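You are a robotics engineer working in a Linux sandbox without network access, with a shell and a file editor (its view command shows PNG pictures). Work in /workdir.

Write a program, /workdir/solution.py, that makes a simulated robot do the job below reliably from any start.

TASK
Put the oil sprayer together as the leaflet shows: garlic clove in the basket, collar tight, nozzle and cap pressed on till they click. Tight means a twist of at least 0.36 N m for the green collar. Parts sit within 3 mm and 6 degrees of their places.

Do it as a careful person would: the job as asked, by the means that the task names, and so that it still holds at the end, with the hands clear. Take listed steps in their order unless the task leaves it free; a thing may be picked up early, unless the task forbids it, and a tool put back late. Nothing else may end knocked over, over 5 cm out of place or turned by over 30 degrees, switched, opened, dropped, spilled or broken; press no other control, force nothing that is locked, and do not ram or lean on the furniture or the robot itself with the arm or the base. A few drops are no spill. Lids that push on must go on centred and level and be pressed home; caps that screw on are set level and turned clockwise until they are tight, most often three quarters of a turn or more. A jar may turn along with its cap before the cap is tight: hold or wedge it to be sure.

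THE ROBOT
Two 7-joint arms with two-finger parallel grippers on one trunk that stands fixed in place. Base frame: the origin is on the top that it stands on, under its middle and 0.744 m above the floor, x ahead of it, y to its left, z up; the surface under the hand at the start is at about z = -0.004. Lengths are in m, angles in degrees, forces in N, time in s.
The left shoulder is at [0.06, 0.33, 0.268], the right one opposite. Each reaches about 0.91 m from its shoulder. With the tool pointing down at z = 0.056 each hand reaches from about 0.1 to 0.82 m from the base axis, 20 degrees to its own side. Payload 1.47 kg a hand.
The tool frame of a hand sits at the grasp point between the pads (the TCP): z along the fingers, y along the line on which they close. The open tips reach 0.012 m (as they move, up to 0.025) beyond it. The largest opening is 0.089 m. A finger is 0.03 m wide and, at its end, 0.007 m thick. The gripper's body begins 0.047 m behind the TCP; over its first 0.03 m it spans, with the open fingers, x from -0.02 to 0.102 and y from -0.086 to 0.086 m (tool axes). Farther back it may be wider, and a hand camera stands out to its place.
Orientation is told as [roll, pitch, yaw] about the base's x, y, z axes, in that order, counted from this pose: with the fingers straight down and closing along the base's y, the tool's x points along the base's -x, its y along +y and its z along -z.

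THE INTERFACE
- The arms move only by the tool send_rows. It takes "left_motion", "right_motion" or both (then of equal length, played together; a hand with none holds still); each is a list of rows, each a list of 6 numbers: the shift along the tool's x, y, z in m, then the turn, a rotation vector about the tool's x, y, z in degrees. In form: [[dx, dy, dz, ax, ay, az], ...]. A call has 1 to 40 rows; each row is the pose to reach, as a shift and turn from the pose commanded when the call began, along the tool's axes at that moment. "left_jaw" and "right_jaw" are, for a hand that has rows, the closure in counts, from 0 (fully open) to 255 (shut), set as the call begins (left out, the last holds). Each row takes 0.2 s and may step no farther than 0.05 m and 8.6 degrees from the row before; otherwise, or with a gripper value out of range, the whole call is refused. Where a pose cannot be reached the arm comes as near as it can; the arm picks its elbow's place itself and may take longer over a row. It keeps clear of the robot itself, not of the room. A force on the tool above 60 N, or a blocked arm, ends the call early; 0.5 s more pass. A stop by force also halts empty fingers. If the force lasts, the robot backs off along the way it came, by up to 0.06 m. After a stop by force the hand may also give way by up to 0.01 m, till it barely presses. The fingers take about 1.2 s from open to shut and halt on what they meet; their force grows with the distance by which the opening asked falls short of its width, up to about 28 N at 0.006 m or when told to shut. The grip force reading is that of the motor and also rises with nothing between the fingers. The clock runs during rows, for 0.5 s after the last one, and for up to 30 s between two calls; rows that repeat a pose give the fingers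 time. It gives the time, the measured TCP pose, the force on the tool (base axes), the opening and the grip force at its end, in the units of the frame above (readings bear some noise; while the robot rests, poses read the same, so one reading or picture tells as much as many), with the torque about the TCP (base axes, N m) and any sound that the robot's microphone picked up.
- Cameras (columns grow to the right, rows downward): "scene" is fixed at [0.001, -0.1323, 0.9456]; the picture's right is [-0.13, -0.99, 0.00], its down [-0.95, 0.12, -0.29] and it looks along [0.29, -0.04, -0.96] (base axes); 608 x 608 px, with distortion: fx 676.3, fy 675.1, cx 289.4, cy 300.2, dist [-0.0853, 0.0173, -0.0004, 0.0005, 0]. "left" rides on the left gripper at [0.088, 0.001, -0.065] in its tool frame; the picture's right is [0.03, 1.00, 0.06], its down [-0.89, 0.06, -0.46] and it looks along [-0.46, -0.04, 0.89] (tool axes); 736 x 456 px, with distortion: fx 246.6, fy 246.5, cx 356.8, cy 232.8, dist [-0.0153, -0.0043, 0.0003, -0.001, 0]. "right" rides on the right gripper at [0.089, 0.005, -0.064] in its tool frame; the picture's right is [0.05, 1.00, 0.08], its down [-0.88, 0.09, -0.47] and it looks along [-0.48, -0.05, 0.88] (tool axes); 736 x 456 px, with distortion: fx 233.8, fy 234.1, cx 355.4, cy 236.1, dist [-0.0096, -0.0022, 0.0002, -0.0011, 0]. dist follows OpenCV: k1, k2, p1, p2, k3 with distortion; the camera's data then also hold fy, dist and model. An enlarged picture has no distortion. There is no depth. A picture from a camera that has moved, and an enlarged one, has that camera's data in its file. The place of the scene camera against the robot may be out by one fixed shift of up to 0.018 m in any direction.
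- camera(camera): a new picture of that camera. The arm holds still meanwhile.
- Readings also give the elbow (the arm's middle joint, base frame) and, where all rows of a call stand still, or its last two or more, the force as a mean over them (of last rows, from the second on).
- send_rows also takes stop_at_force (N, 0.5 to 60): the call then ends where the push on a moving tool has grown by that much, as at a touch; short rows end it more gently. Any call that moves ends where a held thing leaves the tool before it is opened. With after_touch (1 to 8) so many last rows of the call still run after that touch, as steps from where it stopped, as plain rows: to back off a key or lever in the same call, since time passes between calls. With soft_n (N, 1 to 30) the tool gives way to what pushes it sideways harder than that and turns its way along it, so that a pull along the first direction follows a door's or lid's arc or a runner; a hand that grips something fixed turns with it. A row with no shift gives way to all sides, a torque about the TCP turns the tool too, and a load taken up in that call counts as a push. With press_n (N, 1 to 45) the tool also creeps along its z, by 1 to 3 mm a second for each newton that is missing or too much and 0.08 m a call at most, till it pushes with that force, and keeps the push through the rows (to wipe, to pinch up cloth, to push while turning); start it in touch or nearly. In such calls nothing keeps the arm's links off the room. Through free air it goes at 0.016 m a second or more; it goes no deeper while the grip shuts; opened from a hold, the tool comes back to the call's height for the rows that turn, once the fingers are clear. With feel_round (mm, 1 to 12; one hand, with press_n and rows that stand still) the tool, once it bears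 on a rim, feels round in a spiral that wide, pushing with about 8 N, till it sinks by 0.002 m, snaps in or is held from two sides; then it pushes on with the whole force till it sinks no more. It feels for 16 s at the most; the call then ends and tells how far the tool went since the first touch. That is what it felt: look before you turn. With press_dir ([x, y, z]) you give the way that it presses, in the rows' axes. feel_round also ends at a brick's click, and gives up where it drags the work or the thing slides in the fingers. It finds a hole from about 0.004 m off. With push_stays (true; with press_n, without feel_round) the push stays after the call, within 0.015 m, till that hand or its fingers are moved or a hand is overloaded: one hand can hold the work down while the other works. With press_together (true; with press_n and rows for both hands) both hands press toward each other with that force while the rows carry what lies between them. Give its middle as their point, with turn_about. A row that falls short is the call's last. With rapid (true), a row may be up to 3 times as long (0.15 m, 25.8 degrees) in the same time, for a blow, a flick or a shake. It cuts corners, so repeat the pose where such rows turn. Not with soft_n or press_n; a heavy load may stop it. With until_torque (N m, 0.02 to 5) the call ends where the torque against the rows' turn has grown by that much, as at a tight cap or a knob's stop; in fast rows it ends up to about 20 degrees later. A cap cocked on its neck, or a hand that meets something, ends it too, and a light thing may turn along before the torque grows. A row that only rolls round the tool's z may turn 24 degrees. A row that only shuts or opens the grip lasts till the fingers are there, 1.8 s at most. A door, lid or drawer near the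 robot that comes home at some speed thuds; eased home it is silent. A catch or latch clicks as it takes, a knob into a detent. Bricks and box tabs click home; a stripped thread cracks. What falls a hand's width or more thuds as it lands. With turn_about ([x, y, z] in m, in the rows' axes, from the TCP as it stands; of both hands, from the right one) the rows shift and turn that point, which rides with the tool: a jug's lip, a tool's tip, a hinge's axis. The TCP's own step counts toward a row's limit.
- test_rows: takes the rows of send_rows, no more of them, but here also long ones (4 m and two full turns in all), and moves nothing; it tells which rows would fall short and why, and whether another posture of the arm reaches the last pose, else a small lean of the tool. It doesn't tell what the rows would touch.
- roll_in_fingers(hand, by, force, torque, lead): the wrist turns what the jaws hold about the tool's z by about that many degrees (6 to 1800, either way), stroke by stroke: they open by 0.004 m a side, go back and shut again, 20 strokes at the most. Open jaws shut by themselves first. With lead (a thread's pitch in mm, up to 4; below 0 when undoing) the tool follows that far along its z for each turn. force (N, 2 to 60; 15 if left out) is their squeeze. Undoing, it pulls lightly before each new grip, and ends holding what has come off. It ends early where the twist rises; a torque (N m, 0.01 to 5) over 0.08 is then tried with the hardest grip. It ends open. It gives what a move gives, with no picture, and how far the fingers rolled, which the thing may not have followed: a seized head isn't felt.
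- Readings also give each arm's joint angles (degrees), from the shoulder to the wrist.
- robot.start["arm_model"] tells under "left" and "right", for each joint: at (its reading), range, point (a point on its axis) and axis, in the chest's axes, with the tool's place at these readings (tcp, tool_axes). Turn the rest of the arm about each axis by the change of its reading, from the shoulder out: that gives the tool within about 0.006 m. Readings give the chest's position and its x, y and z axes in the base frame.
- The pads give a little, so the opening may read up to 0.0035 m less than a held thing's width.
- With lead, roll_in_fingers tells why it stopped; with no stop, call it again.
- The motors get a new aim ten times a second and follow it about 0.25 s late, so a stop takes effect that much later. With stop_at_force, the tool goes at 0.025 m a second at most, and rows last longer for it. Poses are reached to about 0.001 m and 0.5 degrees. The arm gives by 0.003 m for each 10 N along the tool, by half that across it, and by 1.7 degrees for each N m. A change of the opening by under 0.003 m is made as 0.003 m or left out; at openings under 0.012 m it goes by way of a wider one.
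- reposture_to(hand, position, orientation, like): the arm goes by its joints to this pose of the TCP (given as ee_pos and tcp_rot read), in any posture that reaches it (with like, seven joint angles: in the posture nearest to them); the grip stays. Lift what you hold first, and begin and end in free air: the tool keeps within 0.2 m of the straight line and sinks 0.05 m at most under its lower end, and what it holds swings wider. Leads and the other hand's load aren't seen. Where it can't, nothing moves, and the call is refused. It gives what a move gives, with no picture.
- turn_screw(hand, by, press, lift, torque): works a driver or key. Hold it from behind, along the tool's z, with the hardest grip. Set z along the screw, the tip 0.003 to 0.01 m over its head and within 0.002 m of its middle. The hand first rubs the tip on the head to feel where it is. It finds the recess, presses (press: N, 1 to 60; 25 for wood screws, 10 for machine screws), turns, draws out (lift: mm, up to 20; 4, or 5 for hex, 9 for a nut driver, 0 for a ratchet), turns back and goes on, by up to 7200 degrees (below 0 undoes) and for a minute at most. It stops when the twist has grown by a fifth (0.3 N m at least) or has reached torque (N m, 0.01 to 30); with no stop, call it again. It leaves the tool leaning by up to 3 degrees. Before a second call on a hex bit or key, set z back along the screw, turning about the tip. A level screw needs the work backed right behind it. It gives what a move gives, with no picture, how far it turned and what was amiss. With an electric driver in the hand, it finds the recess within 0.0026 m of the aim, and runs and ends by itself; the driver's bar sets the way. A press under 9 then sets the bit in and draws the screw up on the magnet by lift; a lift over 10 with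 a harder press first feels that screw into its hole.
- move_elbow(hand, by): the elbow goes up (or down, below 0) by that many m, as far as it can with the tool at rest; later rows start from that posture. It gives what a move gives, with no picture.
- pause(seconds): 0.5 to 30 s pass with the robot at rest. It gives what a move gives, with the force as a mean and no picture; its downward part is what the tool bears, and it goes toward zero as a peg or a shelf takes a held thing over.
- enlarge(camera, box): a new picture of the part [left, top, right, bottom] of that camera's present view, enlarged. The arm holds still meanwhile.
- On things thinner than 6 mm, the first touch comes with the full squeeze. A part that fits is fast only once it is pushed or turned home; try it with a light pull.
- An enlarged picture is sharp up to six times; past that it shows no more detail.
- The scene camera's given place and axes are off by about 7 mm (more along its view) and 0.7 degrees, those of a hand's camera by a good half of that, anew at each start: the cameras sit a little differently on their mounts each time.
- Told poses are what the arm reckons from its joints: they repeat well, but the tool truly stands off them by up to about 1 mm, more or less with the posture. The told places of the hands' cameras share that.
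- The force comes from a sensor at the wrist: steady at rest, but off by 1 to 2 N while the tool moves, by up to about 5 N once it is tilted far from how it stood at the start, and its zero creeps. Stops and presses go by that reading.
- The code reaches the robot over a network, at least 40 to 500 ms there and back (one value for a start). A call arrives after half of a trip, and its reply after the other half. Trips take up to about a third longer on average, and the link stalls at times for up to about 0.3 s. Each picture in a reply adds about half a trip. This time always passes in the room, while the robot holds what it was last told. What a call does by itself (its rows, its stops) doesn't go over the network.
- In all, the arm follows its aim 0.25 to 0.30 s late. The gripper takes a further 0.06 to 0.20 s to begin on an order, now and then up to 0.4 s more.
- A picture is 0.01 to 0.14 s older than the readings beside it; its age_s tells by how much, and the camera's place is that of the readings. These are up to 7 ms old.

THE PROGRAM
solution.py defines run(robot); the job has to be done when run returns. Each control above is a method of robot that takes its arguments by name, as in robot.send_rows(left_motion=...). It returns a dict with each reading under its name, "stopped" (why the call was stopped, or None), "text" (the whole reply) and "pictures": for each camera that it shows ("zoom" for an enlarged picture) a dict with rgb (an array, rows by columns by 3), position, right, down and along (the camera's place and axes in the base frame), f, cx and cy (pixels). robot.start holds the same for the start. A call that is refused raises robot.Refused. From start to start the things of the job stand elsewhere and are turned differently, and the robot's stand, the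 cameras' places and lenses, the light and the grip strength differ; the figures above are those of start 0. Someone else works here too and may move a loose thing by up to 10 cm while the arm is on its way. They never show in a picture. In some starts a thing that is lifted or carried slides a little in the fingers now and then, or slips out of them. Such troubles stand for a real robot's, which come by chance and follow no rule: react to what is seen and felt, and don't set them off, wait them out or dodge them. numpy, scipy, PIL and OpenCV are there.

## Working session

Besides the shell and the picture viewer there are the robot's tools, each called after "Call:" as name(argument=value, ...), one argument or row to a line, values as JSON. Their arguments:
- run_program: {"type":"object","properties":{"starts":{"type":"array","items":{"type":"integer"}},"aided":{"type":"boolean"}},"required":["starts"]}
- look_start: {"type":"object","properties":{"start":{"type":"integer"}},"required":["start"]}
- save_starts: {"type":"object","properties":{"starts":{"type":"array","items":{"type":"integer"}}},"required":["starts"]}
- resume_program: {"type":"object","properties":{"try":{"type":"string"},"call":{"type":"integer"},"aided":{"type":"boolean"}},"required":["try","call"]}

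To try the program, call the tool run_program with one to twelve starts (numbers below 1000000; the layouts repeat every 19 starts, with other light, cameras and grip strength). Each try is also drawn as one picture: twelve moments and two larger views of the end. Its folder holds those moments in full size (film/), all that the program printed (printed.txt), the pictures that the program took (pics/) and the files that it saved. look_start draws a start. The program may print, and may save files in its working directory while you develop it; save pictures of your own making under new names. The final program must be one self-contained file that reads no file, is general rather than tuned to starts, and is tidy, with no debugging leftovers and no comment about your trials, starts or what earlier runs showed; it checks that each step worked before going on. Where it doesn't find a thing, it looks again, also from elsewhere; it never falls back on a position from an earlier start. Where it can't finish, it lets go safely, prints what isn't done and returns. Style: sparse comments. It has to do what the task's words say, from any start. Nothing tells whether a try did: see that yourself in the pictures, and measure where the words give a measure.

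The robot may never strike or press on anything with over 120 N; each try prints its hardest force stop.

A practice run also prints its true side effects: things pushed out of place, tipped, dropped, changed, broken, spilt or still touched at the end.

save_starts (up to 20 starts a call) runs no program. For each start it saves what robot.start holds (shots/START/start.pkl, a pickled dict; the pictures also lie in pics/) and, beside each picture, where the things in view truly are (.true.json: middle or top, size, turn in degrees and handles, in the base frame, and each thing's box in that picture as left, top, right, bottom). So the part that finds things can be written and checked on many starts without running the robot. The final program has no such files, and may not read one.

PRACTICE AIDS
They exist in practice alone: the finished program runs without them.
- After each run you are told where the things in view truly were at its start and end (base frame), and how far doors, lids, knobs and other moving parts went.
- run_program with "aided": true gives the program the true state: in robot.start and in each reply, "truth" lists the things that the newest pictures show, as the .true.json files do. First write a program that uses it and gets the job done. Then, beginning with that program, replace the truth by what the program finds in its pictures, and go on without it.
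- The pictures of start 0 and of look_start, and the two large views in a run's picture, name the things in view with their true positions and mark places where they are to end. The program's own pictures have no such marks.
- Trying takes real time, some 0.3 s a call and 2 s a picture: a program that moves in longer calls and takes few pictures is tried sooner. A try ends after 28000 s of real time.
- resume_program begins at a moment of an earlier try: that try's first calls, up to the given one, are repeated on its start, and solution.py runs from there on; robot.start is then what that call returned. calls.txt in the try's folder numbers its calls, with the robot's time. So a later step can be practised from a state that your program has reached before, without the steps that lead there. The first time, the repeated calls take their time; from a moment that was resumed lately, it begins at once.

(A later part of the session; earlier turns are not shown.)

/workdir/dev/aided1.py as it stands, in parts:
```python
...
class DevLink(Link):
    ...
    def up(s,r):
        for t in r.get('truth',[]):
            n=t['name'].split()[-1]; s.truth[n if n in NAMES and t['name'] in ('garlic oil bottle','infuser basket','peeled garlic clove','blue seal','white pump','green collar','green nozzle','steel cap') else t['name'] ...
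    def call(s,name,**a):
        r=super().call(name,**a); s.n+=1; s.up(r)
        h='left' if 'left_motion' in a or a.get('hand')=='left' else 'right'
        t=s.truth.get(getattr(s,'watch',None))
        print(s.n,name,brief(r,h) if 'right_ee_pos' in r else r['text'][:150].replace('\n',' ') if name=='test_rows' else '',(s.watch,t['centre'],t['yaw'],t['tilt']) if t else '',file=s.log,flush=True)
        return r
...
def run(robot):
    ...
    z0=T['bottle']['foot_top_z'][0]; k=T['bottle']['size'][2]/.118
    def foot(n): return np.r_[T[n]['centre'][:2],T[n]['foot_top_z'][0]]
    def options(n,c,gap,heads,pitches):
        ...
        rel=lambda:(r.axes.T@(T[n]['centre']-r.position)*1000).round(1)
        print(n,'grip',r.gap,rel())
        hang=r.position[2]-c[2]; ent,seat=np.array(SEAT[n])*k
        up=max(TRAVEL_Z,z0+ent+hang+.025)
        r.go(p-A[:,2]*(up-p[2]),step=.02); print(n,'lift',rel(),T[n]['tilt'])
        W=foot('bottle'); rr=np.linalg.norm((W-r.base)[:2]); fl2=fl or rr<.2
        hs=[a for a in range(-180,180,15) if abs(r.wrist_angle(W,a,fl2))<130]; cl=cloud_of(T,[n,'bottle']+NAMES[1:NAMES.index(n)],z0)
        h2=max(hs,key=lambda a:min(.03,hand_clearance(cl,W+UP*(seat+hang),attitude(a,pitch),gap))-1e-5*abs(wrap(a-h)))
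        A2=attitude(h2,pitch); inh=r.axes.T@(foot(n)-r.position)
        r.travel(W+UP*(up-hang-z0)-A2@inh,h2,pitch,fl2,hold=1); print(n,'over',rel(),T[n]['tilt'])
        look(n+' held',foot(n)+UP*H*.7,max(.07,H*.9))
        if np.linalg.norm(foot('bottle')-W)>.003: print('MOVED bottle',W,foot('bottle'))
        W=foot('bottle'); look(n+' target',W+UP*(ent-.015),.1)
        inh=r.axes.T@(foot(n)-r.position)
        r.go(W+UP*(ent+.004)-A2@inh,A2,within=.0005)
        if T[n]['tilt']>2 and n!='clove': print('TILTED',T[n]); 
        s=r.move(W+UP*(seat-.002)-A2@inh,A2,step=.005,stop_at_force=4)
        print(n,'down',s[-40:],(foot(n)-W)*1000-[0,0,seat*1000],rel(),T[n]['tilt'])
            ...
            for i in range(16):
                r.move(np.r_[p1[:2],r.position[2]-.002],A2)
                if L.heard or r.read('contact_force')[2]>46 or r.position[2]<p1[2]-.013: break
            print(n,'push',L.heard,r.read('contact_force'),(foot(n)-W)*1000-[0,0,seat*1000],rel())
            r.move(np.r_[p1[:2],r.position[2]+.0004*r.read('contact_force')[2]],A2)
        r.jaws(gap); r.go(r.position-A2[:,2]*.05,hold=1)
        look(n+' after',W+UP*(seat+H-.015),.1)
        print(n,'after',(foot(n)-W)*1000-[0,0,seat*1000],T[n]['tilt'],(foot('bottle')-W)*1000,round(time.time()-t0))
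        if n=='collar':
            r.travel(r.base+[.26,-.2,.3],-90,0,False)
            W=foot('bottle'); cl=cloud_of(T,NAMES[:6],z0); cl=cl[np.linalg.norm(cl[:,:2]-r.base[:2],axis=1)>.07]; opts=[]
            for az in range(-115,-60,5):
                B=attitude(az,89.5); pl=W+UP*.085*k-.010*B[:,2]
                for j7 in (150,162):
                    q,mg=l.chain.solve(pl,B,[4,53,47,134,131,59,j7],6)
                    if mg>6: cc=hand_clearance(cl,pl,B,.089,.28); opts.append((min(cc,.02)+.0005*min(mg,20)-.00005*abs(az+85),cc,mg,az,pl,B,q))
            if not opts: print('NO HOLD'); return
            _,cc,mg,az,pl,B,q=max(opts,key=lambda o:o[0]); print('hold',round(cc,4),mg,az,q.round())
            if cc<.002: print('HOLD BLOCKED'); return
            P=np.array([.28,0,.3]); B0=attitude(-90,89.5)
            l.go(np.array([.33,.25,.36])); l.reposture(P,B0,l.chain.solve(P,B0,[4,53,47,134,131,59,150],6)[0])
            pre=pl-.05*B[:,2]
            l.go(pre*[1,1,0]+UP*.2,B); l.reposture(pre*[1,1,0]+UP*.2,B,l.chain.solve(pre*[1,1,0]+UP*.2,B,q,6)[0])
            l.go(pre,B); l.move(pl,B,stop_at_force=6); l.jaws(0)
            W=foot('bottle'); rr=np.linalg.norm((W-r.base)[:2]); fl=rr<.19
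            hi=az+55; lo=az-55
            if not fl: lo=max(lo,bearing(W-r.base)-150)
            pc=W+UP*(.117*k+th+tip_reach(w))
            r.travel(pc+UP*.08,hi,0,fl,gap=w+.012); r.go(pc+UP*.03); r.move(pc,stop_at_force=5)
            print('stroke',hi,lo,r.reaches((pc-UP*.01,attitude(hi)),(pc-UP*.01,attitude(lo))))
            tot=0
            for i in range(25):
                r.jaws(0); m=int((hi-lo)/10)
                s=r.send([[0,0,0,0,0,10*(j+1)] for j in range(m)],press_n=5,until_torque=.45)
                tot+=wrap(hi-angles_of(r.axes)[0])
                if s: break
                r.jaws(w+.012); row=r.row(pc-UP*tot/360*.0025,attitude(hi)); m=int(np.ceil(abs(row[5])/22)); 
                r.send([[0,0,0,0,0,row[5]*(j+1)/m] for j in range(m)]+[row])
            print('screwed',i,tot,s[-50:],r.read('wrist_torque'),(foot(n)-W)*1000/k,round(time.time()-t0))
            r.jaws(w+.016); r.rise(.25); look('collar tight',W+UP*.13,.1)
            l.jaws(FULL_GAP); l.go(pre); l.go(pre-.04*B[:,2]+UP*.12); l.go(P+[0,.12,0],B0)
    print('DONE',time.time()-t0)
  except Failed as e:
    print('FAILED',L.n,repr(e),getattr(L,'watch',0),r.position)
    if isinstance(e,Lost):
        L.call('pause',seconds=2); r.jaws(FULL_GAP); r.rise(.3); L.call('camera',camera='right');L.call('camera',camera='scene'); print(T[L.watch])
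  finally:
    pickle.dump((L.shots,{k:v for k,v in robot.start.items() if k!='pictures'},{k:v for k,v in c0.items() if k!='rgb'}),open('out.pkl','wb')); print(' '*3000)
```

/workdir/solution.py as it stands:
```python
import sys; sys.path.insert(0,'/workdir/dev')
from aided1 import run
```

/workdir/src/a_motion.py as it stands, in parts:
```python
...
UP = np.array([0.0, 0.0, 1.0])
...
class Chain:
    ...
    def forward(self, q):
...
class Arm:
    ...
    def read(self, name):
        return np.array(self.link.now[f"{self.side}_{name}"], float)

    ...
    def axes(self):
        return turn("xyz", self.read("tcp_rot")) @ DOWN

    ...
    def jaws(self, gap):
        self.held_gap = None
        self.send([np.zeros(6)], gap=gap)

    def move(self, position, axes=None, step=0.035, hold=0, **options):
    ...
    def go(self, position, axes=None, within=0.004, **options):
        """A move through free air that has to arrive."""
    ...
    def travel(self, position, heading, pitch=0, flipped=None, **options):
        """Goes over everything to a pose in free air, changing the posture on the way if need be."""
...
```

```bash
cd /workdir && python3 - <<'E'
s=open('dev/aided1.py').read()
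s=s.replace("r=super().call(name,**a); s.n+=1; s.up(r)","t1=time.time(); r=super().call(name,**a); s.n+=1; s.up(r)")
s=s.replace("print(s.n,name,brief","print(s.n,'(%.1f)'%(time.time()-t1),name,brief")
s=s.replace("        if n=='collar':\n","        if n=='collar' and full:\n")
s=s.replace("    def foot(n):","    full=abs(T['bottle']['centre'][1]+.237)<.004\n    def foot(n):")
s=s.replace("""        inh=r.axes.T@(foot(n)-r.position)
        r.go(W+UP*(ent""","""        if n in('nozzle','cap') and not full:
            if n=='cap': break
            r.travel(hover,h,pitch,fl); r.move(p+UP*.002,A); r.jaws(gap); r.go(hover); continue
        inh=r.axes.T@(foot(n)-r.position)
        r.go(W+UP*(ent""")
a=s.index("            pre=pl-.05"); b=s.index("            W=foot('bottle'); rr=np.linalg.norm((W-r.base)[:2]); fl=rr<.19")
s=s[:a]+"""            pre=pl*[1,1,0]+UP*.21
            l.go(pre,B); l.go(pl+UP*.0,B); l.jaws(0)
"""+s[b:]
a=s.index("            tot=0"); b=s.index("            print('screwed'")
s=s[:a]+"""            tot=0;s=''
            for i in range(3):
                q=L.call('roll_in_fingers',hand='right',by=1800,force=15,torque=.5,lead=2.5*k); print(q['text'][:3000])
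                if 'twist' in q['text'] or 'tight' in q['text']: break
"""+s[b:]
s=s.replace("l.go(pre); l.go(pre-.04*B[:,2]+UP*.12); l.go(P+[0,.12,0],B0)","l.go(pre); l.go(P+[0.04,.08,0],B0)")
s=s.replace("if mg>6: cc","if mg>6 and np.linalg.norm((l.chain.forward(q)[2][4]-l.base)[:2])>.235: cc")
open('dev/aided1.py','w').write(s)
E
grep -n "reposture" runs/014_start*/log.txt | cut -c1-220; sed -n '108,135p' runs/014_start1/log.txt | cut -c1-200
```

```text
runs/014_start1/log.txt:3:3 reposture_to 7.6 r [299.6 -599.5 359.5] [-0.2 -0.1 90.2] F[-0.1 0.0 0.1] T[0.00 -0.02 0.00] g88.8 q[-47 -22 -2 117 -0 85 42]   
runs/014_start1/log.txt:27:27 reposture_to 45.0 r [339.8 -329.7 329.5] [0.1 0.1 90.0] F[-0.2 -0.4 0.1] T[0.05 -0.03 -0.01] g88.8 q[1 -39 -0 134 -0 85 90]   ('basket', [0.402, -0.119, 0.047], 106.0, 0)
runs/014_start1/log.txt:123:123 reposture_to 189.3 l [279.4 -0.2 300.2] [2.7 89.5 92.5] F[0.1 -0.1 -0.3] T[-0.03 -0.02 -0.02] g88.8 q[-66 87 108 150 146 -8 142]   ('collar', [0.226, -0.154, 0.121], 172.0, 0)
runs/014_start1/log.txt:125:125 reposture_to 192.3 l [210.5 -96.2 200.5] [0.0 89.7 105.1] F[0.3 0.1 -0.3] T[-0.03 -0.03 -0.05] g88.8 q[-41 43 93 165 162 58 145]   ('collar', [0.226, -0.154, 0.121], 172.0, 0)
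runs/014_start2/log.txt:3:3 reposture_to 7.4 r [299.7 -599.8 359.8] [-0.2 0.2 89.9] F[0.1 -0.1 0.1] T[0.02 0.01 0.00] g88.7 q[-46 -23 -2 118 -0 85 42]   
runs/014_start2/log.txt:27:27 reposture_to 39.9 r [339.8 -330.5 329.6] [-0.2 0.0 89.8] F[-0.1 0.0 0.3] T[0.00 -0.02 0.00] g88.7 q[0 -39 -0 134 -0 85 90]   ('basket', [0.425, -0.178, 0.049], 86.0, 0)
runs/014_start2/log.txt:121:121 reposture_to 156.0 l [279.8 0.2 299.9] [16.4 89.4 106.5] F[0.6 0.7 -0.5] T[-0.09 0.03 -0.10] g88.7 q[-66 86 109 150 144 -8 145]   ('collar', [0.277, -0.289, 0.124], 107.0, 0)
runs/014_start2/log.txt:123:123 reposture_to 159.4 l [256.5 -232.8 200.2] [-12.2 89.6 97.8] F[0.8 1.2 -0.9] T[-0.13 -0.02 -0.14] g88.7 q[1 36 68 138 175 60 149]   ('collar', [0.277, -0.289, 0.124], 107.0, 0)
108 send_rows 161.3 r [344.6 -191.9 26.7] [0.0 0.1 149.9] F[-0.3 -0.1 1.0] T[-0.01 0.00 -0.01] g48.7 q[-20 -3 47 160 6 22 52]   ('collar', [0.344, -0.191, 0.011], 172.0, 0)
109 send_rows 164.1 r [343.9 -192.4 210.3] [0.0 0.0 149.9] F[-0.2 0.0 0.2] T[0.00 0.00 -0.01] g48.7 q[-11 -35 32 147 20 66 38]   ('collar', [0.344, -0.193, 0.195], 172.0, 0)
110 send_rows 166.1 r [226.6 -154.6 209.4] [-0.1 0.0 150.0] F[-0.2 0.1 0.2] T[0.00 0.00 -0.01] g48.7 q[4 -58 34 157 29 78 47]   ('collar', [0.226, -0.155, 0.194], 172.0, 0)
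111 enlarge  ('collar', [0.226, -0.155, 0.194], 172.0, 0)
112 enlarge  ('collar', [0.226, -0.155, 0.194], 172.0, 0)
113 send_rows 167.8 r [226.4 -155.0 178.0] [0.3 -0.1 149.9] F[-0.1 -0.1 0.3] T[0.00 0.01 -0.01] g48.7 q[5 -57 37 161 32 73 47]   ('collar', [0.226, -0.155, 0.163], 172.0, 0)
114 send_rows 168.8 r [226.6 -153.7 177.9] [-0.2 0.1 150.0] F[-0.2 0.0 0.2] T[0.00 0.00 -0.02] g48.7 q[5 -57 37 161 32 73 47]   ('collar', [0.226, -0.154, 0.163], 172.0, 0)
115 send_rows 169.8 r [227.4 -154.5 178.2] [0.2 -0.1 150.0] F[-0.2 0.1 0.2] T[-0.02 -0.01 -0.01] g48.7 q[5 -57 37 160 32 73 47]   ('collar', [0.227, -0.155, 0.163], 172.0, 0)
116 send_rows 172.6 r [226.2 -154.0 136.7] [-0.1 0.1 150.0] F[0.0 0.0 1.0] T[0.01 0.01 -0.01] g48.7 q[6 -54 43 166 37 65 46] row 9 (right hand): touch  ('collar', [0.226, -0.154, 0.121], 172.0, 0)
117 send_rows 174.0 r [226.2 -154.1 136.7] [-0.1 0.0 150.0] F[-0.2 0.2 0.6] T[-0.02 0.00 -0.01] g64.7 q[6 -54 43 166 37 65 46]   ('collar', [0.226, -0.154, 0.121], 172.0, 0)
118 send_rows 175.4 r [226.2 -154.8 186.9] [-0.1 0.0 149.9] F[0.0 -0.2 0.6] T[0.03 0.03 -0.01] g64.7 q[5 -58 36 160 31 75 47]   ('collar', [0.226, -0.154, 0.121], 172.0, 0)
119 enlarge  ('collar', [0.226, -0.154, 0.121], 172.0, 0)
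120 send_rows 176.8 r [225.9 -154.7 209.9] [-0.2 0.1 150.0] F[-0.2 0.1 0.3] T[-0.02 -0.01 -0.02] g64.7 q[4 -59 34 157 29 78 47]   ('collar', [0.226, -0.154, 0.121], 172.0, 0)
121 send_rows 180.3 r [319.9 -530.7 300.1] [0.0 0.1 89.8] F[-0.1 0.1 0.4] T[-0.01 0.02 -0.02] g64.7 q[-40 -30 2 133 1 77 52]   ('collar', [0.226, -0.154, 0.121], 172.0, 0)
122 send_rows 182.2 l [330.0 249.8 360.2] [0.1 0.0 0.0] F[0.7 0.4 -0.3] T[-0.05 0.09 0.00] g88.8 q[44 -40 -18 128 -11 91 -150]   ('collar', [0.226, -0.154, 0.121], 172.0, 0)
123 reposture_to 189.3 l [279.4 -0.2 300.2] [2.7 89.5 92.5] F[0.1 -0.1 -0.3] T[-0.03 -0.02 -0.02] g88.8 q[-66 87 108 150 146 -8 142]   ('collar', [0.226, -0.154, 0.121], 172.0, 0)
124 send_rows 191.1 l [211.6 -95.9 200.0] [-9.6 89.8 95.5] F[0.1 0.1 0.0] T[0.02 -0.01 -0.03] g88.8 q[-41 55 88 164 160 54 133]   ('collar', [0.226, -0.154, 0.121], 172.0, 0)
125 reposture_to 192.3 l [210.5 -96.2 200.5] [0.0 89.7 105.1] F[0.3 0.1 -0.3] T[-0.03 -0.03 -0.05] g88.8 q[-41 43 93 165 162 58 145]   ('collar', [0.226, -0.154, 0.121], 172.0, 0)
126 send_rows 193.8 l [209.9 -95.7 75.5] [12.6 89.6 117.5] F[0.3 0.0 -0.5] T[-0.05 -0.03 -0.03] g88.8 q[-8 53 49 157 142 77 141]   ('collar', [0.226, -0.154, 0.121], 172.0, 0)
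127 send_rows 196.6 l [222.9 -144.6 76.8] [14.3 89.4 119.2] F[0.3 0.3 -0.3] T[-0.04 -0.02 -0.05] g88.8 q[-4 57 52 149 148 73 140]   ('collar', [0.226, -0.154, 0.121], 172.0, 0)
128 send_rows 199.0 l [223.8 -144.1 76.6] [-16.8 89.2 88.1] F[0.7 0.2 0.0] T[-0.02 0.00 -0.07] g54.3 q[-4 56 52 149 148 72 140]   ('collar', [0.226, -0.154, 0.121], 172.0, 0)
129 send_rows 202.7 r [224.9 -154.3 217.9] [0.0 -0.3 160.2] F[0.0 0.2 0.7] T[-0.02 0.02 0.00] g60.8 q[6 -57 32 156 27 79 39]   ('collar', [0.226, -0.154, 0.121], 172.0, 0)
130 send_rows 203.9 r [226.5 -154.1 166.2] [0.0 -0.4 160.1] F[-0.3 0.3 0.6] T[-0.04 -0.02 -0.01] g60.8 q[7 -55 37 162 32 70 38]   ('collar', [0.226, -0.154, 0.121], 172.0, 0)
131 send_rows 205.9 r [225.6 -153.5 136.6] [0.0 -0.4 160.1] F[-0.2 0.5 0.4] T[-0.07 -0.01 -0.01] g60.8 q[8 -52 40 166 35 64 38]   ('collar', [0.226, -0.154, 0.121], 172.0, 0)
132 test_rows every row is in reach ('collar', [0.226, -0.154, 0.121], 172.0, 0)
133 send_rows 208.2 r [225.7 -153.5 136.9] [0.0 -0.3 160.1] F[-0.3 0.6 0.8] T[-0.09 -0.02 -0.01] g47.9 q[8 -52 40 166 35 64 38]   ('collar', [0.226, -0.154, 0.121], 172.0, 0)
134 send_rows 210.6 r [226.2 -153.2 136.2] [0.2 -0.3 79.9] F[-0.9 -0.7 6.0] T[0.02 -0.09 0.02] g47.9 q[-5 -63 52 164 47 74 108]   ('collar', [0.226, -0.154, 0.121], 92.0, 0)
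135 send_rows 212.4 r [226.2 -153.3 136.1] [0.1 -0.3 79.8] F[-0.5 0.5 0.5] T[-0.07 -0.04 -0.01] g61.3 q[-5 -63 52 164 47 73 108]   ('collar', [0.226, -0.154, 0.121], 92.0, 0)
```

Call:
run_program(
  starts=[3,4,5,6,7,8],
  aided=true,
)

```text
start 3: the program ran to its end; ended at 69 s after 37 calls; force stops 0; side effects: spray basket is still touched; picture: runs/015_start3/film.png
truly, at the start (base frame, m): garlic oil bottle middle [0.235, -0.237, 0.052], turned 99.0 degrees; infuser basket middle [0.28, -0.062, 0.046], turned 75.0 degrees; peeled garlic clove middle [0.27, -0.316, 0.003], turned -24.0 degrees; blue seal middle [0.295, -0.266, 0.001], turned 105.0 degrees; white pump middle [0.355, -0.262, 0.03], turned 161.0 degrees; green collar middle [0.393, -0.332, 0.011], turned -14.0 degrees; green nozzle middle [0.388, -0.398, 0.004], turned -42.0 degrees; steel cap middle [0.249, -0.448, 0.015], turned 89.0 degrees; threaded spindle middle [0.413, 0.014, 0.052], turned 67.0 degrees; spindle holder middle [0.413, 0.014, 0.011], turned -113.0 degrees; pasta press leaflet middle [0.588, 0.187, 0.135], turned -93.0 degrees; black thumb nut middle [0.347, 0.05, 0.005], turned 73.0 degrees; red hand grip middle [0.406, 0.11, 0.004], turned -95.0 degrees; oil sprayer leaflet middle [0.562, -0.262, 0.135], turned -93.0 degrees; pump holder middle [0.388, -0.139, 0.007], turned -104.0 degrees; gas ring leaflet middle [0.537, -0.702, 0.135], turned -93.0 degrees
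truly, at the end (base frame, m): garlic oil bottle middle [0.235, -0.237, 0.052], turned 99.0 degrees; infuser basket middle [0.34, -0.328, 0.265], turned -60.0 degrees; peeled garlic clove middle [0.27, -0.316, 0.003], turned -24.0 degrees; blue seal middle [0.295, -0.266, 0.001], turned 105.0 degrees; white pump middle [0.355, -0.262, 0.03], turned 161.0 degrees; green collar middle [0.393, -0.332, 0.011], turned -14.0 degrees; green nozzle middle [0.388, -0.398, 0.004], turned -42.0 degrees; steel cap middle [0.249, -0.448, 0.015], turned 89.0 degrees; oil sprayer leaflet middle [0.562, -0.262, 0.135], turned -93.0 degrees; fettuccine die middle [0.326, 0.384, 0.004], turned -137.0 degrees; white piston middle [0.319, 0.509, 0.01], turned -72.0 degrees; pump holder middle [0.388, -0.139, 0.007], turned -104.0 degrees; pasta press stand middle [0.335, 0.257, 0.039], turned -95.0 degrees; pasta press leaflet middle [0.588, 0.187, 0.135], turned -93.0 degrees; threaded spindle middle [0.413, 0.014, 0.052], turned 67.0 degrees

start 4: the program ran to its end; ended at 165 s after 108 calls; force stops 0; side effects: none; picture: runs/015_start4/film.png
truly, at the start (base frame, m): garlic oil bottle middle [0.213, -0.194, 0.06], turned 109.0 degrees; infuser basket middle [0.409, -0.057, 0.054], turned 155.0 degrees; peeled garlic clove middle [0.27, -0.069, 0.007], turned 5.0 degrees; blue seal middle [0.326, -0.395, 0.005], turned 175.0 degrees; white pump middle [0.397, -0.185, 0.036], turned 45.0 degrees; green collar middle [0.188, -0.261, 0.016], turned 32.0 degrees; green nozzle middle [0.319, -0.317, 0.008], turned -168.0 degrees; steel cap middle [0.334, -0.245, 0.02], turned 94.0 degrees; oil sprayer leaflet middle [0.55, -0.194, 0.136], turned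 -95.0 degrees; threaded spindle middle [0.396, 0.109, 0.058], turned 98.0 degrees; pump holder middle [0.345, -0.052, 0.011], turned -95.0 degrees; spindle holder middle [0.396, 0.109, 0.015], turned -82.0 degrees; black thumb nut middle [0.327, 0.091, 0.009], turned 102.0 degrees; pasta press leaflet middle [0.586, 0.254, 0.136], turned -95.0 degrees; red hand grip middle [0.409, 0.199, 0.006], turned -118.0 degrees; bronze washer middle [0.274, 0.085, 0.002], turned -111.0 degrees
truly, at the end (base frame, m): garlic oil bottle middle [0.214, -0.193, 0.06], turned 108.0 degrees; infuser basket middle [0.214, -0.193, 0.068], turned 150.0 degrees; peeled garlic clove middle [0.214, -0.189, 0.025], turned 4.0 degrees; blue seal middle [0.214, -0.194, 0.123], turned 177.0 degrees; white pump middle [0.214, -0.194, 0.124], turned 45.0 degrees; green collar middle [0.188, -0.261, 0.016], turned 32.0 degrees; green nozzle middle [0.319, -0.317, 0.008], turned -168.0 degrees; steel cap middle [0.334, -0.245, 0.02], turned 94.0 degrees; pump holder middle [0.345, -0.052, 0.011], turned -95.0 degrees; pasta press stand middle [0.335, 0.32, 0.04], turned -95.0 degrees; fettuccine die middle [0.262, 0.436, 0.008], turned -124.0 degrees; oil sprayer leaflet middle [0.55, -0.194, 0.136], turned -95.0 degrees; white piston middle [0.314, 0.548, 0.013], turned -63.0 degrees; pasta press leaflet middle [0.586, 0.254, 0.136], turned -95.0 degrees; bronze press head middle [0.315, 0.181, 0.014], turned 59.0 degrees; red hand grip middle [0.409, 0.199, 0.006], turned -118.0 degrees

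start 5: the program ran to its end; ended at 53 s after 37 calls; force stops 0; side effects: spray basket is still touched; picture: runs/015_start5/film.png
truly, at the start (base frame, m): garlic oil bottle middle [0.216, -0.291, 0.056], turned -94.0 degrees; infuser basket middle [0.332, -0.26, 0.05], turned -130.0 degrees; peeled garlic clove middle [0.409, -0.164, 0.002], turned 38.0 degrees; blue seal middle [0.229, -0.142, 0.0], turned -98.0 degrees; white pump middle [0.412, -0.35, 0.031], turned -139.0 degrees; green collar middle [0.237, -0.4, 0.011], turned 127.0 degrees; green nozzle middle [0.26, -0.483, 0.003], turned -104.0 degrees; steel cap middle [0.318, -0.355, 0.015], turned -8.0 degrees; threaded spindle middle [0.33, 0.01, 0.047], turned 101.0 degrees; pasta press leaflet middle [0.506, 0.2, 0.133], turned -84.0 degrees; spindle holder middle [0.33, 0.01, 0.009], turned -79.0 degrees; oil sprayer leaflet middle [0.552, -0.247, 0.133], turned -84.0 degrees; pump holder middle [0.333, -0.132, 0.006], turned -91.0 degrees; red hand grip middle [0.313, 0.095, 0.002], turned -84.0 degrees; gas ring leaflet middle [0.596, -0.685, 0.133], turned -84.0 degrees; black thumb nut middle [0.267, 0.01, 0.003], turned 96.0 degrees
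truly, at the end (base frame, m): garlic oil bottle middle [0.216, -0.291, 0.056], turned -94.0 degrees; infuser basket middle [0.34, -0.33, 0.258], turned 124.0 degrees; peeled garlic clove middle [0.409, -0.164, 0.002], turned 38.0 degrees; blue seal middle [0.229, -0.142, 0.0], turned -98.0 degrees; white pump middle [0.412, -0.35, 0.031], turned -139.0 degrees; green collar middle [0.237, -0.4, 0.011], turned 127.0 degrees; green nozzle middle [0.26, -0.483, 0.003], turned -104.0 degrees; steel cap middle [0.318, -0.355, 0.015], turned -8.0 degrees; oil sprayer leaflet middle [0.552, -0.247, 0.133], turned -84.0 degrees; white piston middle [0.245, 0.386, 0.01], turned -140.0 degrees; pump holder middle [0.333, -0.132, 0.006], turned -91.0 degrees; pasta press stand middle [0.3, 0.242, 0.036], turned -81.0 degrees; pasta press leaflet middle [0.506, 0.2, 0.133], turned -84.0 degrees; fettuccine die middle [0.16, 0.385, 0.003], turned -98.0 degrees; threaded spindle middle [0.33, 0.01, 0.047], turned 101.0 degrees

start 6: the program ran to its end; ended at 260 s after 164 calls; force stops 0; side effects: spray cap is still touched; picture: runs/015_start6/film.png
truly, at the start (base frame, m): garlic oil bottle middle [0.206, -0.14, 0.05], turned 159.0 degrees; infuser basket middle [0.395, -0.058, 0.045], turned -47.0 degrees; peeled garlic clove middle [0.287, -0.217, -0.001], turned 54.0 degrees; blue seal middle [0.242, 0.0, -0.003], turned -109.0 degrees; white pump middle [0.229, -0.251, 0.027], turned -98.0 degrees; green collar middle [0.314, -0.381, 0.007], turned 97.0 degrees; green nozzle middle [0.35, -0.319, 0.0], turned -61.0 degrees; steel cap middle [0.2, -0.341, 0.011], turned 99.0 degrees; threaded spindle middle [0.39, 0.034, 0.043],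 turned 65.0 degrees; pump holder middle [0.324, -0.093, 0.003], turned -95.0 degrees; oil sprayer leaflet middle [0.528, -0.237, 0.13], turned -95.0 degrees; spindle holder middle [0.39, 0.034, 0.006], turned -115.0 degrees; black thumb nut middle [0.318, 0.073, 0.0], turned 79.0 degrees; bronze washer middle [0.248, 0.063, -0.006], turned -103.0 degrees; gas ring leaflet middle [0.46, -0.706, 0.13], turned -98.0 degrees; red hand grip middle [0.372, 0.146, -0.002], turned -80.0 degrees
truly, at the end (base frame, m): garlic oil bottle middle [0.206, -0.14, 0.05], turned 159.0 degrees; infuser basket middle [0.206, -0.14, 0.058], turned -45.0 degrees; peeled garlic clove middle [0.204, -0.138, 0.016], turned 65.0 degrees; blue seal middle [0.206, -0.14, 0.111], turned -108.0 degrees; white pump middle [0.206, -0.14, 0.112], turned -98.0 degrees; green collar middle [0.206, -0.14, 0.121], turned 97.0 degrees; green nozzle middle [0.35, -0.319, 0.0], turned -60.0 degrees; steel cap middle [0.201, -0.304, 0.199], turned 100.0 degrees; pump holder middle [0.324, -0.093, 0.003], turned -95.0 degrees; oil sprayer leaflet middle [0.528, -0.237, 0.13], turned -95.0 degrees; fettuccine die middle [0.294, 0.448, 0.0], turned -138.0 degrees; white piston middle [0.278, 0.515, 0.007], turned -87.0 degrees; pasta press stand middle [0.318, 0.279, 0.036], turned -95.0 degrees; pasta press leaflet middle [0.568, 0.211, 0.13], turned -95.0 degrees; threaded spindle middle [0.39, 0.034, 0.043], turned 65.0 degrees; bronze washer middle [0.248, 0.063, -0.006], turned -103.0 degrees

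start 7: the program ran to its end; ended at 108 s after 79 calls; force stops 0; side effects: none; picture: runs/015_start7/film.png
truly, at the start (base frame, m): garlic oil bottle middle [0.296, -0.431, 0.051], turned 159.0 degrees; infuser basket middle [0.329, -0.51, 0.046], turned -14.0 degrees; peeled garlic clove middle [0.309, -0.345, -0.001], turned 48.0 degrees; blue seal middle [0.375, -0.237, -0.002], turned 27.0 degrees; white pump middle [0.192, -0.353, 0.028], turned -19.0 degrees; green collar middle [0.229, -0.587, 0.008], turned -175.0 degrees; green nozzle middle [0.258, -0.375, 0.001], turned -144.0 degrees; steel cap middle [0.229, -0.463, 0.012], turned 64.0 degrees; pasta press leaflet middle [0.486, 0.108, 0.125], turned -86.0 degrees; threaded spindle middle [0.318, -0.095, 0.048], turned 80.0 degrees; red hand grip middle [0.342, 0.008, -0.001], turned -48.0 degrees; spindle holder middle [0.318, -0.095, 0.007], turned -100.0 degrees; black thumb nut middle [0.242, -0.076, 0.001], turned 94.0 degrees; pasta press stand middle [0.266, 0.153, 0.033], turned -79.0 degrees; oil sprayer leaflet middle [0.525, -0.328, 0.125], turned -85.0 degrees; bronze press head middle [0.196, 0.01, 0.006], turned 103.0 degrees
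truly, at the end (base frame, m): garlic oil bottle middle [0.297, -0.432, 0.051], turned 159.0 degrees; infuser basket middle [0.297, -0.432, 0.06], turned -7.0 degrees; peeled garlic clove middle [0.296, -0.431, 0.017], turned 42.0 degrees; blue seal middle [0.442, -0.517, 0.01], turned -85.0 degrees; white pump middle [0.192, -0.353, 0.028], turned -19.0 degrees; green collar middle [0.229, -0.587, 0.008], turned -175.0 degrees; green nozzle middle [0.258, -0.375, 0.001], turned -144.0 degrees; steel cap middle [0.229, -0.463, 0.012], turned 64.0 degrees; oil sprayer leaflet middle [0.525, -0.328, 0.125], turned -85.0 degrees; pump holder middle [0.298, -0.245, 0.02], turned -81.0 degrees; threaded spindle middle [0.318, -0.095, 0.048], turned 80.0 degrees; white piston middle [0.188, 0.332, 0.007], turned -71.0 degrees; spindle holder middle [0.318, -0.095, 0.007], turned -100.0 degrees; bronze washer middle [0.207, -0.11, -0.005], turned -110.0 degrees; fettuccine die middle [0.157, 0.257, 0.0], turned -89.0 degrees; black thumb nut middle [0.242, -0.076, 0.001], turned 94.0 degrees

start 8: the program ran to its end; ended at 258 s after 161 calls; force stops 0; side effects: spray cap is still touched; picture: runs/015_start8/film.png
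truly, at the start (base frame, m): garlic oil bottle middle [0.382, -0.486, 0.062], turned -31.0 degrees; infuser basket middle [0.383, -0.33, 0.056], turned -113.0 degrees; peeled garlic clove middle [0.239, -0.189, 0.006], turned -21.0 degrees; blue seal middle [0.21, -0.293, 0.005], turned -28.0 degrees; white pump middle [0.383, -0.207, 0.037], turned 121.0 degrees; green collar middle [0.219, -0.464, 0.016], turned -170.0 degrees; green nozzle middle [0.283, -0.413, 0.008], turned 157.0 degrees; steel cap middle [0.345, -0.408, 0.02], turned -28.0 degrees; pasta press leaflet middle [0.522, 0.076, 0.131], turned -89.0 degrees; threaded spindle middle [0.362, -0.128, 0.058], turned 90.0 degrees; red hand grip middle [0.345, 0.0, 0.006], turned -118.0 degrees; spindle holder middle [0.362, -0.128, 0.015], turned -90.0 degrees; pasta press stand middle [0.323, 0.136, 0.043], turned -92.0 degrees; bronze press head middle [0.258, -0.021, 0.014], turned 128.0 degrees; black thumb nut middle [0.285, -0.141, 0.008], turned 141.0 degrees; gas ring leaflet middle [0.504, -0.828, 0.131], turned -89.0 degrees
truly, at the end (base frame, m): garlic oil bottle middle [0.382, -0.487, 0.062], turned -32.0 degrees; infuser basket middle [0.382, -0.488, 0.071], turned -109.0 degrees; white pump middle [0.382, -0.488, 0.13], turned 122.0 degrees; green collar middle [0.382, -0.487, 0.142], turned -170.0 degrees; green nozzle middle [0.283, -0.413, 0.008], turned 155.0 degrees; steel cap middle [0.382, -0.487, 0.223], turned -73.0 degrees; oil sprayer leaflet middle [0.531, -0.374, 0.131], turned -89.0 degrees; pump holder middle [0.313, -0.254, 0.01], turned -89.0 degrees; gas ring leaflet middle [0.504, -0.828, 0.131], turned -89.0 degrees; threaded spindle middle [0.362, -0.128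, 0.058], turned 90.0 degrees; spindle holder middle [0.362, -0.128, 0.015], turned -90.0 degrees; black thumb nut middle [0.285, -0.141, 0.008], turned 141.0 degrees; pasta press stand middle [0.323, 0.136, 0.043], turned -92.0 degrees
```

```bash
cd /workdir; ls -la --time-style=full-iso runs/015_*/printed.txt runs/015_*/solution.py | cut -c30-; for s in 3 4 5 6 7 8; do echo == $s; cut -c1-200 runs/015_start$s/printed.txt | grep -v '^ *$' | grep -v ' lift \| down '; done
```

```text
 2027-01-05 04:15:23.868627766 +0000 runs/015_start3/printed.txt
 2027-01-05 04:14:22.406039499 +0000 runs/015_start3/solution.py
 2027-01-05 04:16:47.107012124 +0000 runs/015_start4/printed.txt
 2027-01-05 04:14:00.384046782 +0000 runs/015_start4/solution.py
 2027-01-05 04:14:53.166654954 +0000 runs/015_start5/printed.txt
 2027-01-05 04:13:58.653542095 +0000 runs/015_start5/solution.py
 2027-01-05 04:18:39.098663212 +0000 runs/015_start6/printed.txt
 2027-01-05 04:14:20.085810067 +0000 runs/015_start6/solution.py
 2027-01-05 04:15:46.877501364 +0000 runs/015_start7/printed.txt
 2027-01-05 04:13:55.613912826 +0000 runs/015_start7/solution.py
 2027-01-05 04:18:42.018663318 +0000 runs/015_start8/printed.txt
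 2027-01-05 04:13:57.677066743 +0000 runs/015_start8/solution.py
== 3
survey 39.002530097961426
basket option 0 0.04 [ 0.28   -0.062   0.1124] 45 0 False
basket grip 0.0381 [ 0.1  0.7 64.9]
FAILED 36 Failed('reposture_to was refused: it found no way there; nothing moved') basket [ 0.3407 -0.3294  0.3306]
== 4
survey 38.93996334075928
basket option 0 0.04 [ 0.409  -0.057   0.1245] 45 0 False
basket grip 0.0407 [ 0.3 -0.7 70.9]
basket over [ 0.7 -0.4 71. ] 0
basket after [ 1.      0.     -0.2373] 0 [1. 1. 0.] 71
clove option 0 0.0247 [ 0.27  -0.069  0.027] 5.0 0 False
clove grip 0.0164 [-0.2  0.  19.9]
clove over [-0.3  0.3 20.5] 0
clove after [   0.        4.     -107.0169] 120 [0. 0. 0.] 95
seal option 0 0.0262 [ 0.326  -0.395   0.0277] 15 0 False
seal grip 0.0407 [-1.3  0.3 20.8]
seal over [-1.4 -0.1 21.1] 1
seal after [0.     0.     0.0508] 0 [0. 0. 0.] 126
pump option 0 0.0241 [ 0.397  -0.185   0.0707] 45 0 False
pump grip 0.0153 [-0.2 -0.2 34.9]
pump over [ 0.3  0.3 34.6] 0
pump after [ 0.     -1.     -0.4576] 0 [0. 0. 0.] 153
FAILED 108 Failed('the right hand fell short of its goal') collar [ 0.2133 -0.305   0.204 ]
== 5
survey 35.30237698554993
basket option 0 0.04 [ 0.332  -0.26    0.1219] 15 0 False
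basket grip 0.0424 [-1.3  0.2 71.7]
FAILED 36 Failed('reposture_to was refused: it found no way there; nothing moved') basket [ 0.3405 -0.3303  0.3299]
== 6
survey 35.39403963088989
basket option 0 0.04 [ 0.395 -0.058  0.114] 45 0 False
basket grip 0.0403 [ 0.9 -0.1 68.8]
basket over [ 0.1 -0.3 69.7] 1
basket after [ 0.     -1.     -0.8814] 0 [0. 0. 0.] 66
clove option 0 0.0212 [ 0.287  -0.217   0.0189] 54.0 0 False
clove grip 0.0158 [ 0.  -0.3 19.6]
clove over [-0.1  0.  20.2] 1
clove after [  -4.        3.     -102.9915] 44 [0. 0. 0.] 89
seal option 0 0.0239 [0.242  0.     0.0197] 60 0 False
seal grip 0.0396 [-1.   0.3 21.9]
seal over [-0.6 -0.8 21.9] 1
seal after [ 1.      0.     -1.0254] 0 [0. 0. 0.] 115
pump option 0 0.0326 [ 0.229  -0.251   0.0616] -120 0 True
pump grip 0.0149 [ 1.3  0.3 34.4]
pump over [ 1.5 -0.4 34.9] 1
pump after [ 0.      0.     -0.2712] 0 [0. 0. 0.] 145
collar option 0 0.0262 [ 0.314  -0.381   0.0223] 15 0 False
MOVED after hover collar [ 0.314 -0.381 -0.008] [ 0.27  -0.328 -0.008]
collar option 0 0.033 [ 0.27   -0.328   0.0223] -165 0 True
collar grip 0.0508 [-0.  -0.2 15.2]
collar over [ 0.3 -0.1 14.6] 1
collar after [ 0.      0.     -3.0085] 0 [0. 0. 0.] 194
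nozzle option 0 0.021 [ 0.35   -0.319   0.0209] 45 0 False
nozzle grip 0.0155 [ 0.6  0.2 21.3]
nozzle over [ 0.6 -0.1 21.2] 0
cap option 0 0.0204 [ 0.2    -0.341   0.0296] -135 0 True
cap grip 0.0409 [ 0.5  0.4 18.9]
FAILED 164 Failed('the right hand fell short of its goal') cap [ 0.2011 -0.3039  0.2178]
== 7
survey 35.21695590019226
basket option 0 0.0256 [ 0.329  -0.51    0.1148] -30 0 False
basket grip 0.0396 [ 0.4 -0.2 69.1]
basket over [ 0.7 -0.6 69.5] 2
basket after [ 0. -1.  0.] 0 [ 0. -1.  0.] 61
clove option 0 -0.0004 [ 0.309 -0.345  0.019] 48.0 0 False
clove grip 0.0164 [ 1.1  0.4 19.9]
clove over [ 1.6 -0.5 19.8] 0
clove after [   0.    1. -105.] 120 [1. 0. 0.] 84
seal option 0 0.0249 [ 0.375  -0.237   0.0197] -165 0 True
seal grip 0.0396 [ 1.3  0.1 21.4]
FAILED 74 Lost('the part slipped out of the fingers') seal [ 0.3171 -0.3828  0.209 ]
{'name': 'blue seal', 'centre': [0.442, -0.517, 0.01], 'size': [0.041, 0.041, 0.011], 'yaw': -85.0, 'tilt': 57, 'foot_top_z': [-0.009, 0.029]}
== 8
survey 36.68894076347351
basket option 0 0.023 [ 0.383  -0.33    0.1291] 0 0 False
basket grip 0.0437 [-0.3  0.3 73.8]
basket over [-0.1  0.3 73.6] 1
basket after [ 1.      1.     -0.0678] 0 [0. 1. 0.] 67
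clove option 0 0.0206 [ 0.239  -0.189   0.0261] 159.0 0 True
clove grip 0.0175 [ 0.7 -0.5 19.9]
clove over [ 0.7  0.7 20. ] 1
clove after [   0.        6.     -115.0763] 68 [0. 0. 0.] 99
seal option 0 0.0271 [ 0.21   -0.293   0.0267] -120 0 True
seal grip 0.0439 [-0.6  0.  21.7]
seal over [-1.8 -0.3 21.5] 0
seal after [1.     0.     0.2288] 0 [0. 0. 0.] 128
pump option 0 0.0243 [ 0.383  -0.207   0.0724] 60 0 False
pump grip 0.0161 [ 0.8  0.2 35.3]
pump over [ 0.7  0.4 35.5] 1
pump after [-1.      1.     -0.5593] 0 [0. 0. 0.] 161
collar option 0 0.0305 [ 0.219  -0.464   0.0292] 165 0 True
collar grip 0.0559 [ 0.3  0.6 13.6]
collar over [ 0.7  0.4 15.9] 1
collar after [ 0.     -2.      0.0763] 0 [ 0. -2.  0.] 198
nozzle option 0 0.0229 [ 0.283  -0.413   0.0283] 0 0 False
nozzle grip 0.0173 [-0.3 -0.1 20.2]
nozzle over [ 1.  -0.3 19.8] 0
cap option 0 0.0188 [ 0.383  -0.34    0.0373] 135 0 False
cap grip 0.0449 [ 0.4  0.  17.8]
cap over [ 0.4  0.6 17.7] 0
DONE 283.57077383995056
```

```bash
cd /workdir
tail -9 runs/015_start4/log.txt | cut -c1-300; echo; tail -9 runs/015_start6/log.txt | cut -c1-300; echo; tail -18 runs/015_start7/log.txt | cut -c1-260; awk '{t=$2; gsub(/[()]/,"",t); s[$3]+=t; n[$3]++} END {for(k in s) print k,n[k],s[k]}' runs/015_start8/log.txt
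```

```text
100 (0.8) enlarge  ('pump', [0.214, -0.194, 0.124], 45.0, 0)
101 (2.8) send_rows 149.9 r [340.4 -329.6 329.2] [0.1 -0.1 90.0] F[-0.2 -0.3 0.1] T[0.06 -0.04 -0.01] g30.8 q[-18 -40 12 134 8 86 81]   ('collar', [0.188, -0.261, 0.016], 32.0, 0)
102 (3.5) reposture_to 155.0 r [340.5 -330.4 329.9] [-0.2 0.0 90.0] F[-0.2 -0.6 0.4] T[0.10 -0.05 -0.01] g30.8 q[78 -24 -56 111 160 -83 -64]   ('collar', [0.188, -0.261, 0.016], 32.0, 0)
103 (1.6) send_rows 157.4 r [212.3 -305.2 204.5] [0.3 -15.1 119.8] F[0.0 -0.2 0.3] T[0.03 -0.01 -0.02] g68.7 q[73 -51 -48 148 158 -70 -76]   ('collar', [0.188, -0.261, 0.016], 32.0, 0)
104 (0.3) test_rows right hand would fall short: row 1 (row 1: the arm would meet the robot's body; short by 0.05 m and 0.0 degrees; no clear posture reaches the last pos ('collar', [0.188, -0.261, 0.016], 32.0, 0)
105 (2.6) send_rows 161.6 r [213.4 -304.9 204.0] [0.1 -2.3 42.6] F[-0.3 -0.1 0.3] T[0.01 -0.05 -0.01] g68.7 q[80 -53 -37 154 150 -73 23]  {'right hand out of reach, approached as far as the arm can': "row 12 (row 12: the arm would meet the robot's body; short by 0.0 m and 9.0 degrees)"} ('collar', [
106 (1.0) send_rows 162.6 r [213.3 -305.0 204.0] [0.1 -2.3 42.6] F[-0.2 -0.1 0.3] T[0.03 -0.04 0.00] g68.7 q[80 -53 -37 154 150 -73 23]  {'right hand out of reach, approached as far as the arm can': "row 1 (row 1: the arm would meet the robot's body; short by 0.0 m and 7.0 degrees)"} ('collar', [0.1
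107 (0.8) send_rows 163.6 r [213.3 -305.0 204.0] [0.1 -2.3 42.6] F[-0.1 -0.2 0.2] T[0.04 -0.04 0.00] g68.7 q[80 -53 -37 154 150 -73 23]  {'right hand out of reach, approached as far as the arm can': "row 1 (row 1: the arm would meet the robot's body; short by 0.0 m and 7.0 degrees)"} ('collar', [0.1
108 (0.7) send_rows 164.6 r [213.3 -305.0 204.0] [0.1 -2.3 42.6] F[-0.3 -0.1 0.1] T[0.02 -0.05 0.00] g68.7 q[80 -53 -37 154 150 -73 23]  {'right hand out of reach, approached as far as the arm can': "row 1 (row 1: the arm would meet the robot's body; short by 0.0 m and 7.0 degrees)"} ('collar', [0.1

156 (1.4) send_rows 249.1 r [198.8 -340.9 74.3] [0.4 0.0 45.2] F[0.1 0.5 0.2] T[-0.06 0.03 0.00] g57.8 q[46 -25 -37 166 156 -37 -14]   ('cap', [0.2, -0.341, 0.011], 99.0, 0)
157 (1.0) enlarge  ('cap', [0.2, -0.341, 0.011], 99.0, 0)
158 (2.1) send_rows 252.0 r [200.8 -341.0 29.8] [-0.2 0.1 45.3] F[-0.1 0.4 0.5] T[-0.06 -0.01 0.01] g57.8 q[52 -12 -46 166 158 -23 -18]   ('cap', [0.2, -0.341, 0.011], 99.0, 0)
159 (1.9) send_rows 253.5 r [200.6 -340.9 29.9] [-0.2 0.1 44.9] F[0.0 0.4 1.5] T[-0.05 0.02 -0.01] g40.9 q[52 -12 -45 166 158 -23 -17]   ('cap', [0.2, -0.341, 0.011], 100.0, 0)
160 (4.6) send_rows 256.3 r [199.9 -340.9 218.7] [-0.2 0.1 44.9] F[-0.2 0.6 0.3] T[-0.07 -0.04 0.00] g40.9 q[44 -43 -25 152 162 -70 -14]   ('cap', [0.2, -0.341, 0.2], 100.0, 0)
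161 (1.8) send_rows 257.5 r [201.1 -303.7 217.8] [-0.2 0.1 44.9] F[-0.1 0.2 0.2] T[-0.04 -0.03 0.01] g40.9 q[46 -39 -19 150 167 -67 -9]  {'right hand out of reach, approached as far as the arm can': "row 2 (row 2: the arm would meet the robot's body; short by 0.02 m and 0.0 degrees)"} ('cap', [0.201
162 (1.1) send_rows 258.5 r [201.1 -303.9 217.8] [-0.2 0.1 44.9] F[0.1 0.3 0.1] T[-0.04 0.02 0.01] g40.9 q[46 -39 -19 150 167 -67 -9]  {'right hand out of reach, approached as far as the arm can': "row 1 (row 1: the arm would meet the robot's body; short by 0.033 m and 0.0 degrees)"} ('cap', [0.201,
163 (1.0) send_rows 259.4 r [201.1 -303.9 217.8] [-0.2 0.1 44.9] F[-0.1 0.2 0.1] T[-0.02 -0.01 0.00] g40.9 q[46 -39 -19 150 167 -67 -9]  {'right hand out of reach, approached as far as the arm can': "row 1 (row 1: the arm would meet the robot's body; short by 0.033 m and 0.0 degrees)"} ('cap', [0.20
164 (1.3) send_rows 260.4 r [201.1 -303.9 217.8] [-0.2 0.1 44.9] F[-0.1 0.3 0.1] T[-0.04 -0.02 0.00] g40.9 q[46 -39 -19 150 167 -67 -9]  {'right hand out of reach, approached as far as the arm can': "row 1 (row 1: the arm would meet the robot's body; short by 0.033 m and 0.0 degrees)"} ('cap', [0.20

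62 (0.9) enlarge  ('clove', [0.296, -0.431, 0.017], 42.0, 120)
63 (0.6) send_rows 78.7 r [294.6 -432.9 209.3] [-0.1 0.0 -134.9] F[0.3 0.0 -0.2] T[0.00 0.05 0.00] g32.0 q[23 -56 -38 154 -31 78 -38]   ('seal', [0.375, -0.237, -0.002], 27.0, 0)
64 (2.7) send_rows 83.2 r [340.3 -330.5 331.0] [-0.1 0.1 90.0] F[-0.1 0.0 -0.9] T[0.01 0.00 0.01] g32.0 q[-3 -39 2 134 1 85 88]   ('seal', [0.375, -0.237, -0.002], 27.0, 0)
65 (3.9) reposture_to 89.0 r [340.3 -330.0 330.6] [-0.1 0.0 90.2] F[0.3 -0.2 -0.5] T[0.03 0.04 0.00] g32.0 q[78 -23 -56 111 161 -83 -64]   ('seal', [0.375, -0.237, -0.002], 27.0, 0)
66 (2.1) send_rows 92.0 r [374.8 -236.8 208.6] [0.1 0.3 14.5] F[0.0 0.0 -0.3] T[0.01 0.00 0.02] g56.8 q[127 -11 -103 117 168 -62 15]   ('seal', [0.375, -0.237, -0.002], 27.0, 0)
67 (0.1) test_rows every row is in reach ('seal', [0.375, -0.237, -0.002], 27.0, 0)
68 (0.6) enlarge  ('seal', [0.375, -0.237, -0.002], 27.0, 0)
69 (1.1) send_rows 93.9 r [375.1 -237.5 47.4] [0.0 0.1 15.2] F[-0.1 0.1 -0.3] T[-0.01 0.00 0.01] g56.8 q[151 -29 -122 129 142 -41 41]   ('seal', [0.375, -0.237, -0.002], 27.0, 0)
70 (0.6) enlarge  ('seal', [0.375, -0.237, -0.002], 27.0, 0)
71 (1.2) send_rows 95.8 r [375.0 -236.7 19.5] [0.0 0.1 15.2] F[-0.1 -0.4 -0.2] T[0.07 -0.01 0.01] g56.8 q[155 -32 -126 130 137 -38 46]   ('seal', [0.375, -0.237, -0.002], 27.0, 0)
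72 (2.1) send_rows 97.8 r [375.2 -236.7 19.4] [-0.1 -0.2 15.2] F[0.3 0.1 -0.4] T[-0.02 0.05 0.01] g39.6 q[155 -32 -126 130 136 -38 46]   ('seal', [0.374, -0.237, -0.002], 27.0, 0)
73 (3.6) send_rows 100.4 r [375.1 -237.8 210.9] [-0.1 -0.2 15.1] F[0.2 0.0 -0.4] T[-0.01 0.02 0.00] g39.6 q[121 -21 -89 118 157 -64 27]   ('seal', [0.374, -0.238, 0.19], 27.0, 0)
74 (1.9) send_rows 102.0 r [317.1 -382.8 209.0] [0.0 -0.3 15.2] F[-0.2 -0.2 -0.4] T[0.02 -0.01 0.00] g10.8 q[77 -38 -62 134 145 -70 19] row 6 (right hand): the held thing left the tool {'heard': 'thud'} ('seal', [0.435, -0.501, 0.013], -94.0, 91)
75 (1.8) pause 104.5 r [317.0 -383.0 209.0] [0.0 -0.3 15.2] F[0.3 0.0 -0.4] T[0.00 0.05 0.01] g0.0 q[77 -38 -62 134 145 -70 19]   ('seal', [0.442, -0.517, 0.01], -85.0, 57)
76 (1.2) send_rows 106.5 r [317.0 -383.0 208.8] [0.0 -0.3 15.1] F[0.3 0.0 -0.3] T[0.00 0.05 0.01] g88.8 q[77 -38 -62 134 145 -70 19]   ('seal', [0.442, -0.517, 0.01], -85.0, 57)
77 (0.8) send_rows 107.7 r [317.1 -382.4 301.1] [0.0 -0.3 15.1] F[0.3 -0.3 -0.1] T[0.05 0.04 0.00] g88.8 q[76 -38 -55 121 150 -83 16]   ('seal', [0.442, -0.517, 0.01], -85.0, 57)
78 (1.0) camera  ('seal', [0.442, -0.517, 0.01], -85.0, 57)
79 (0.8) camera  ('seal', [0.442, -0.517, 0.01], -85.0, 57)
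send_rows 101 215.8
reposture_to 9 24.6
test_rows 7 2.4
enlarge 44 39.6
```

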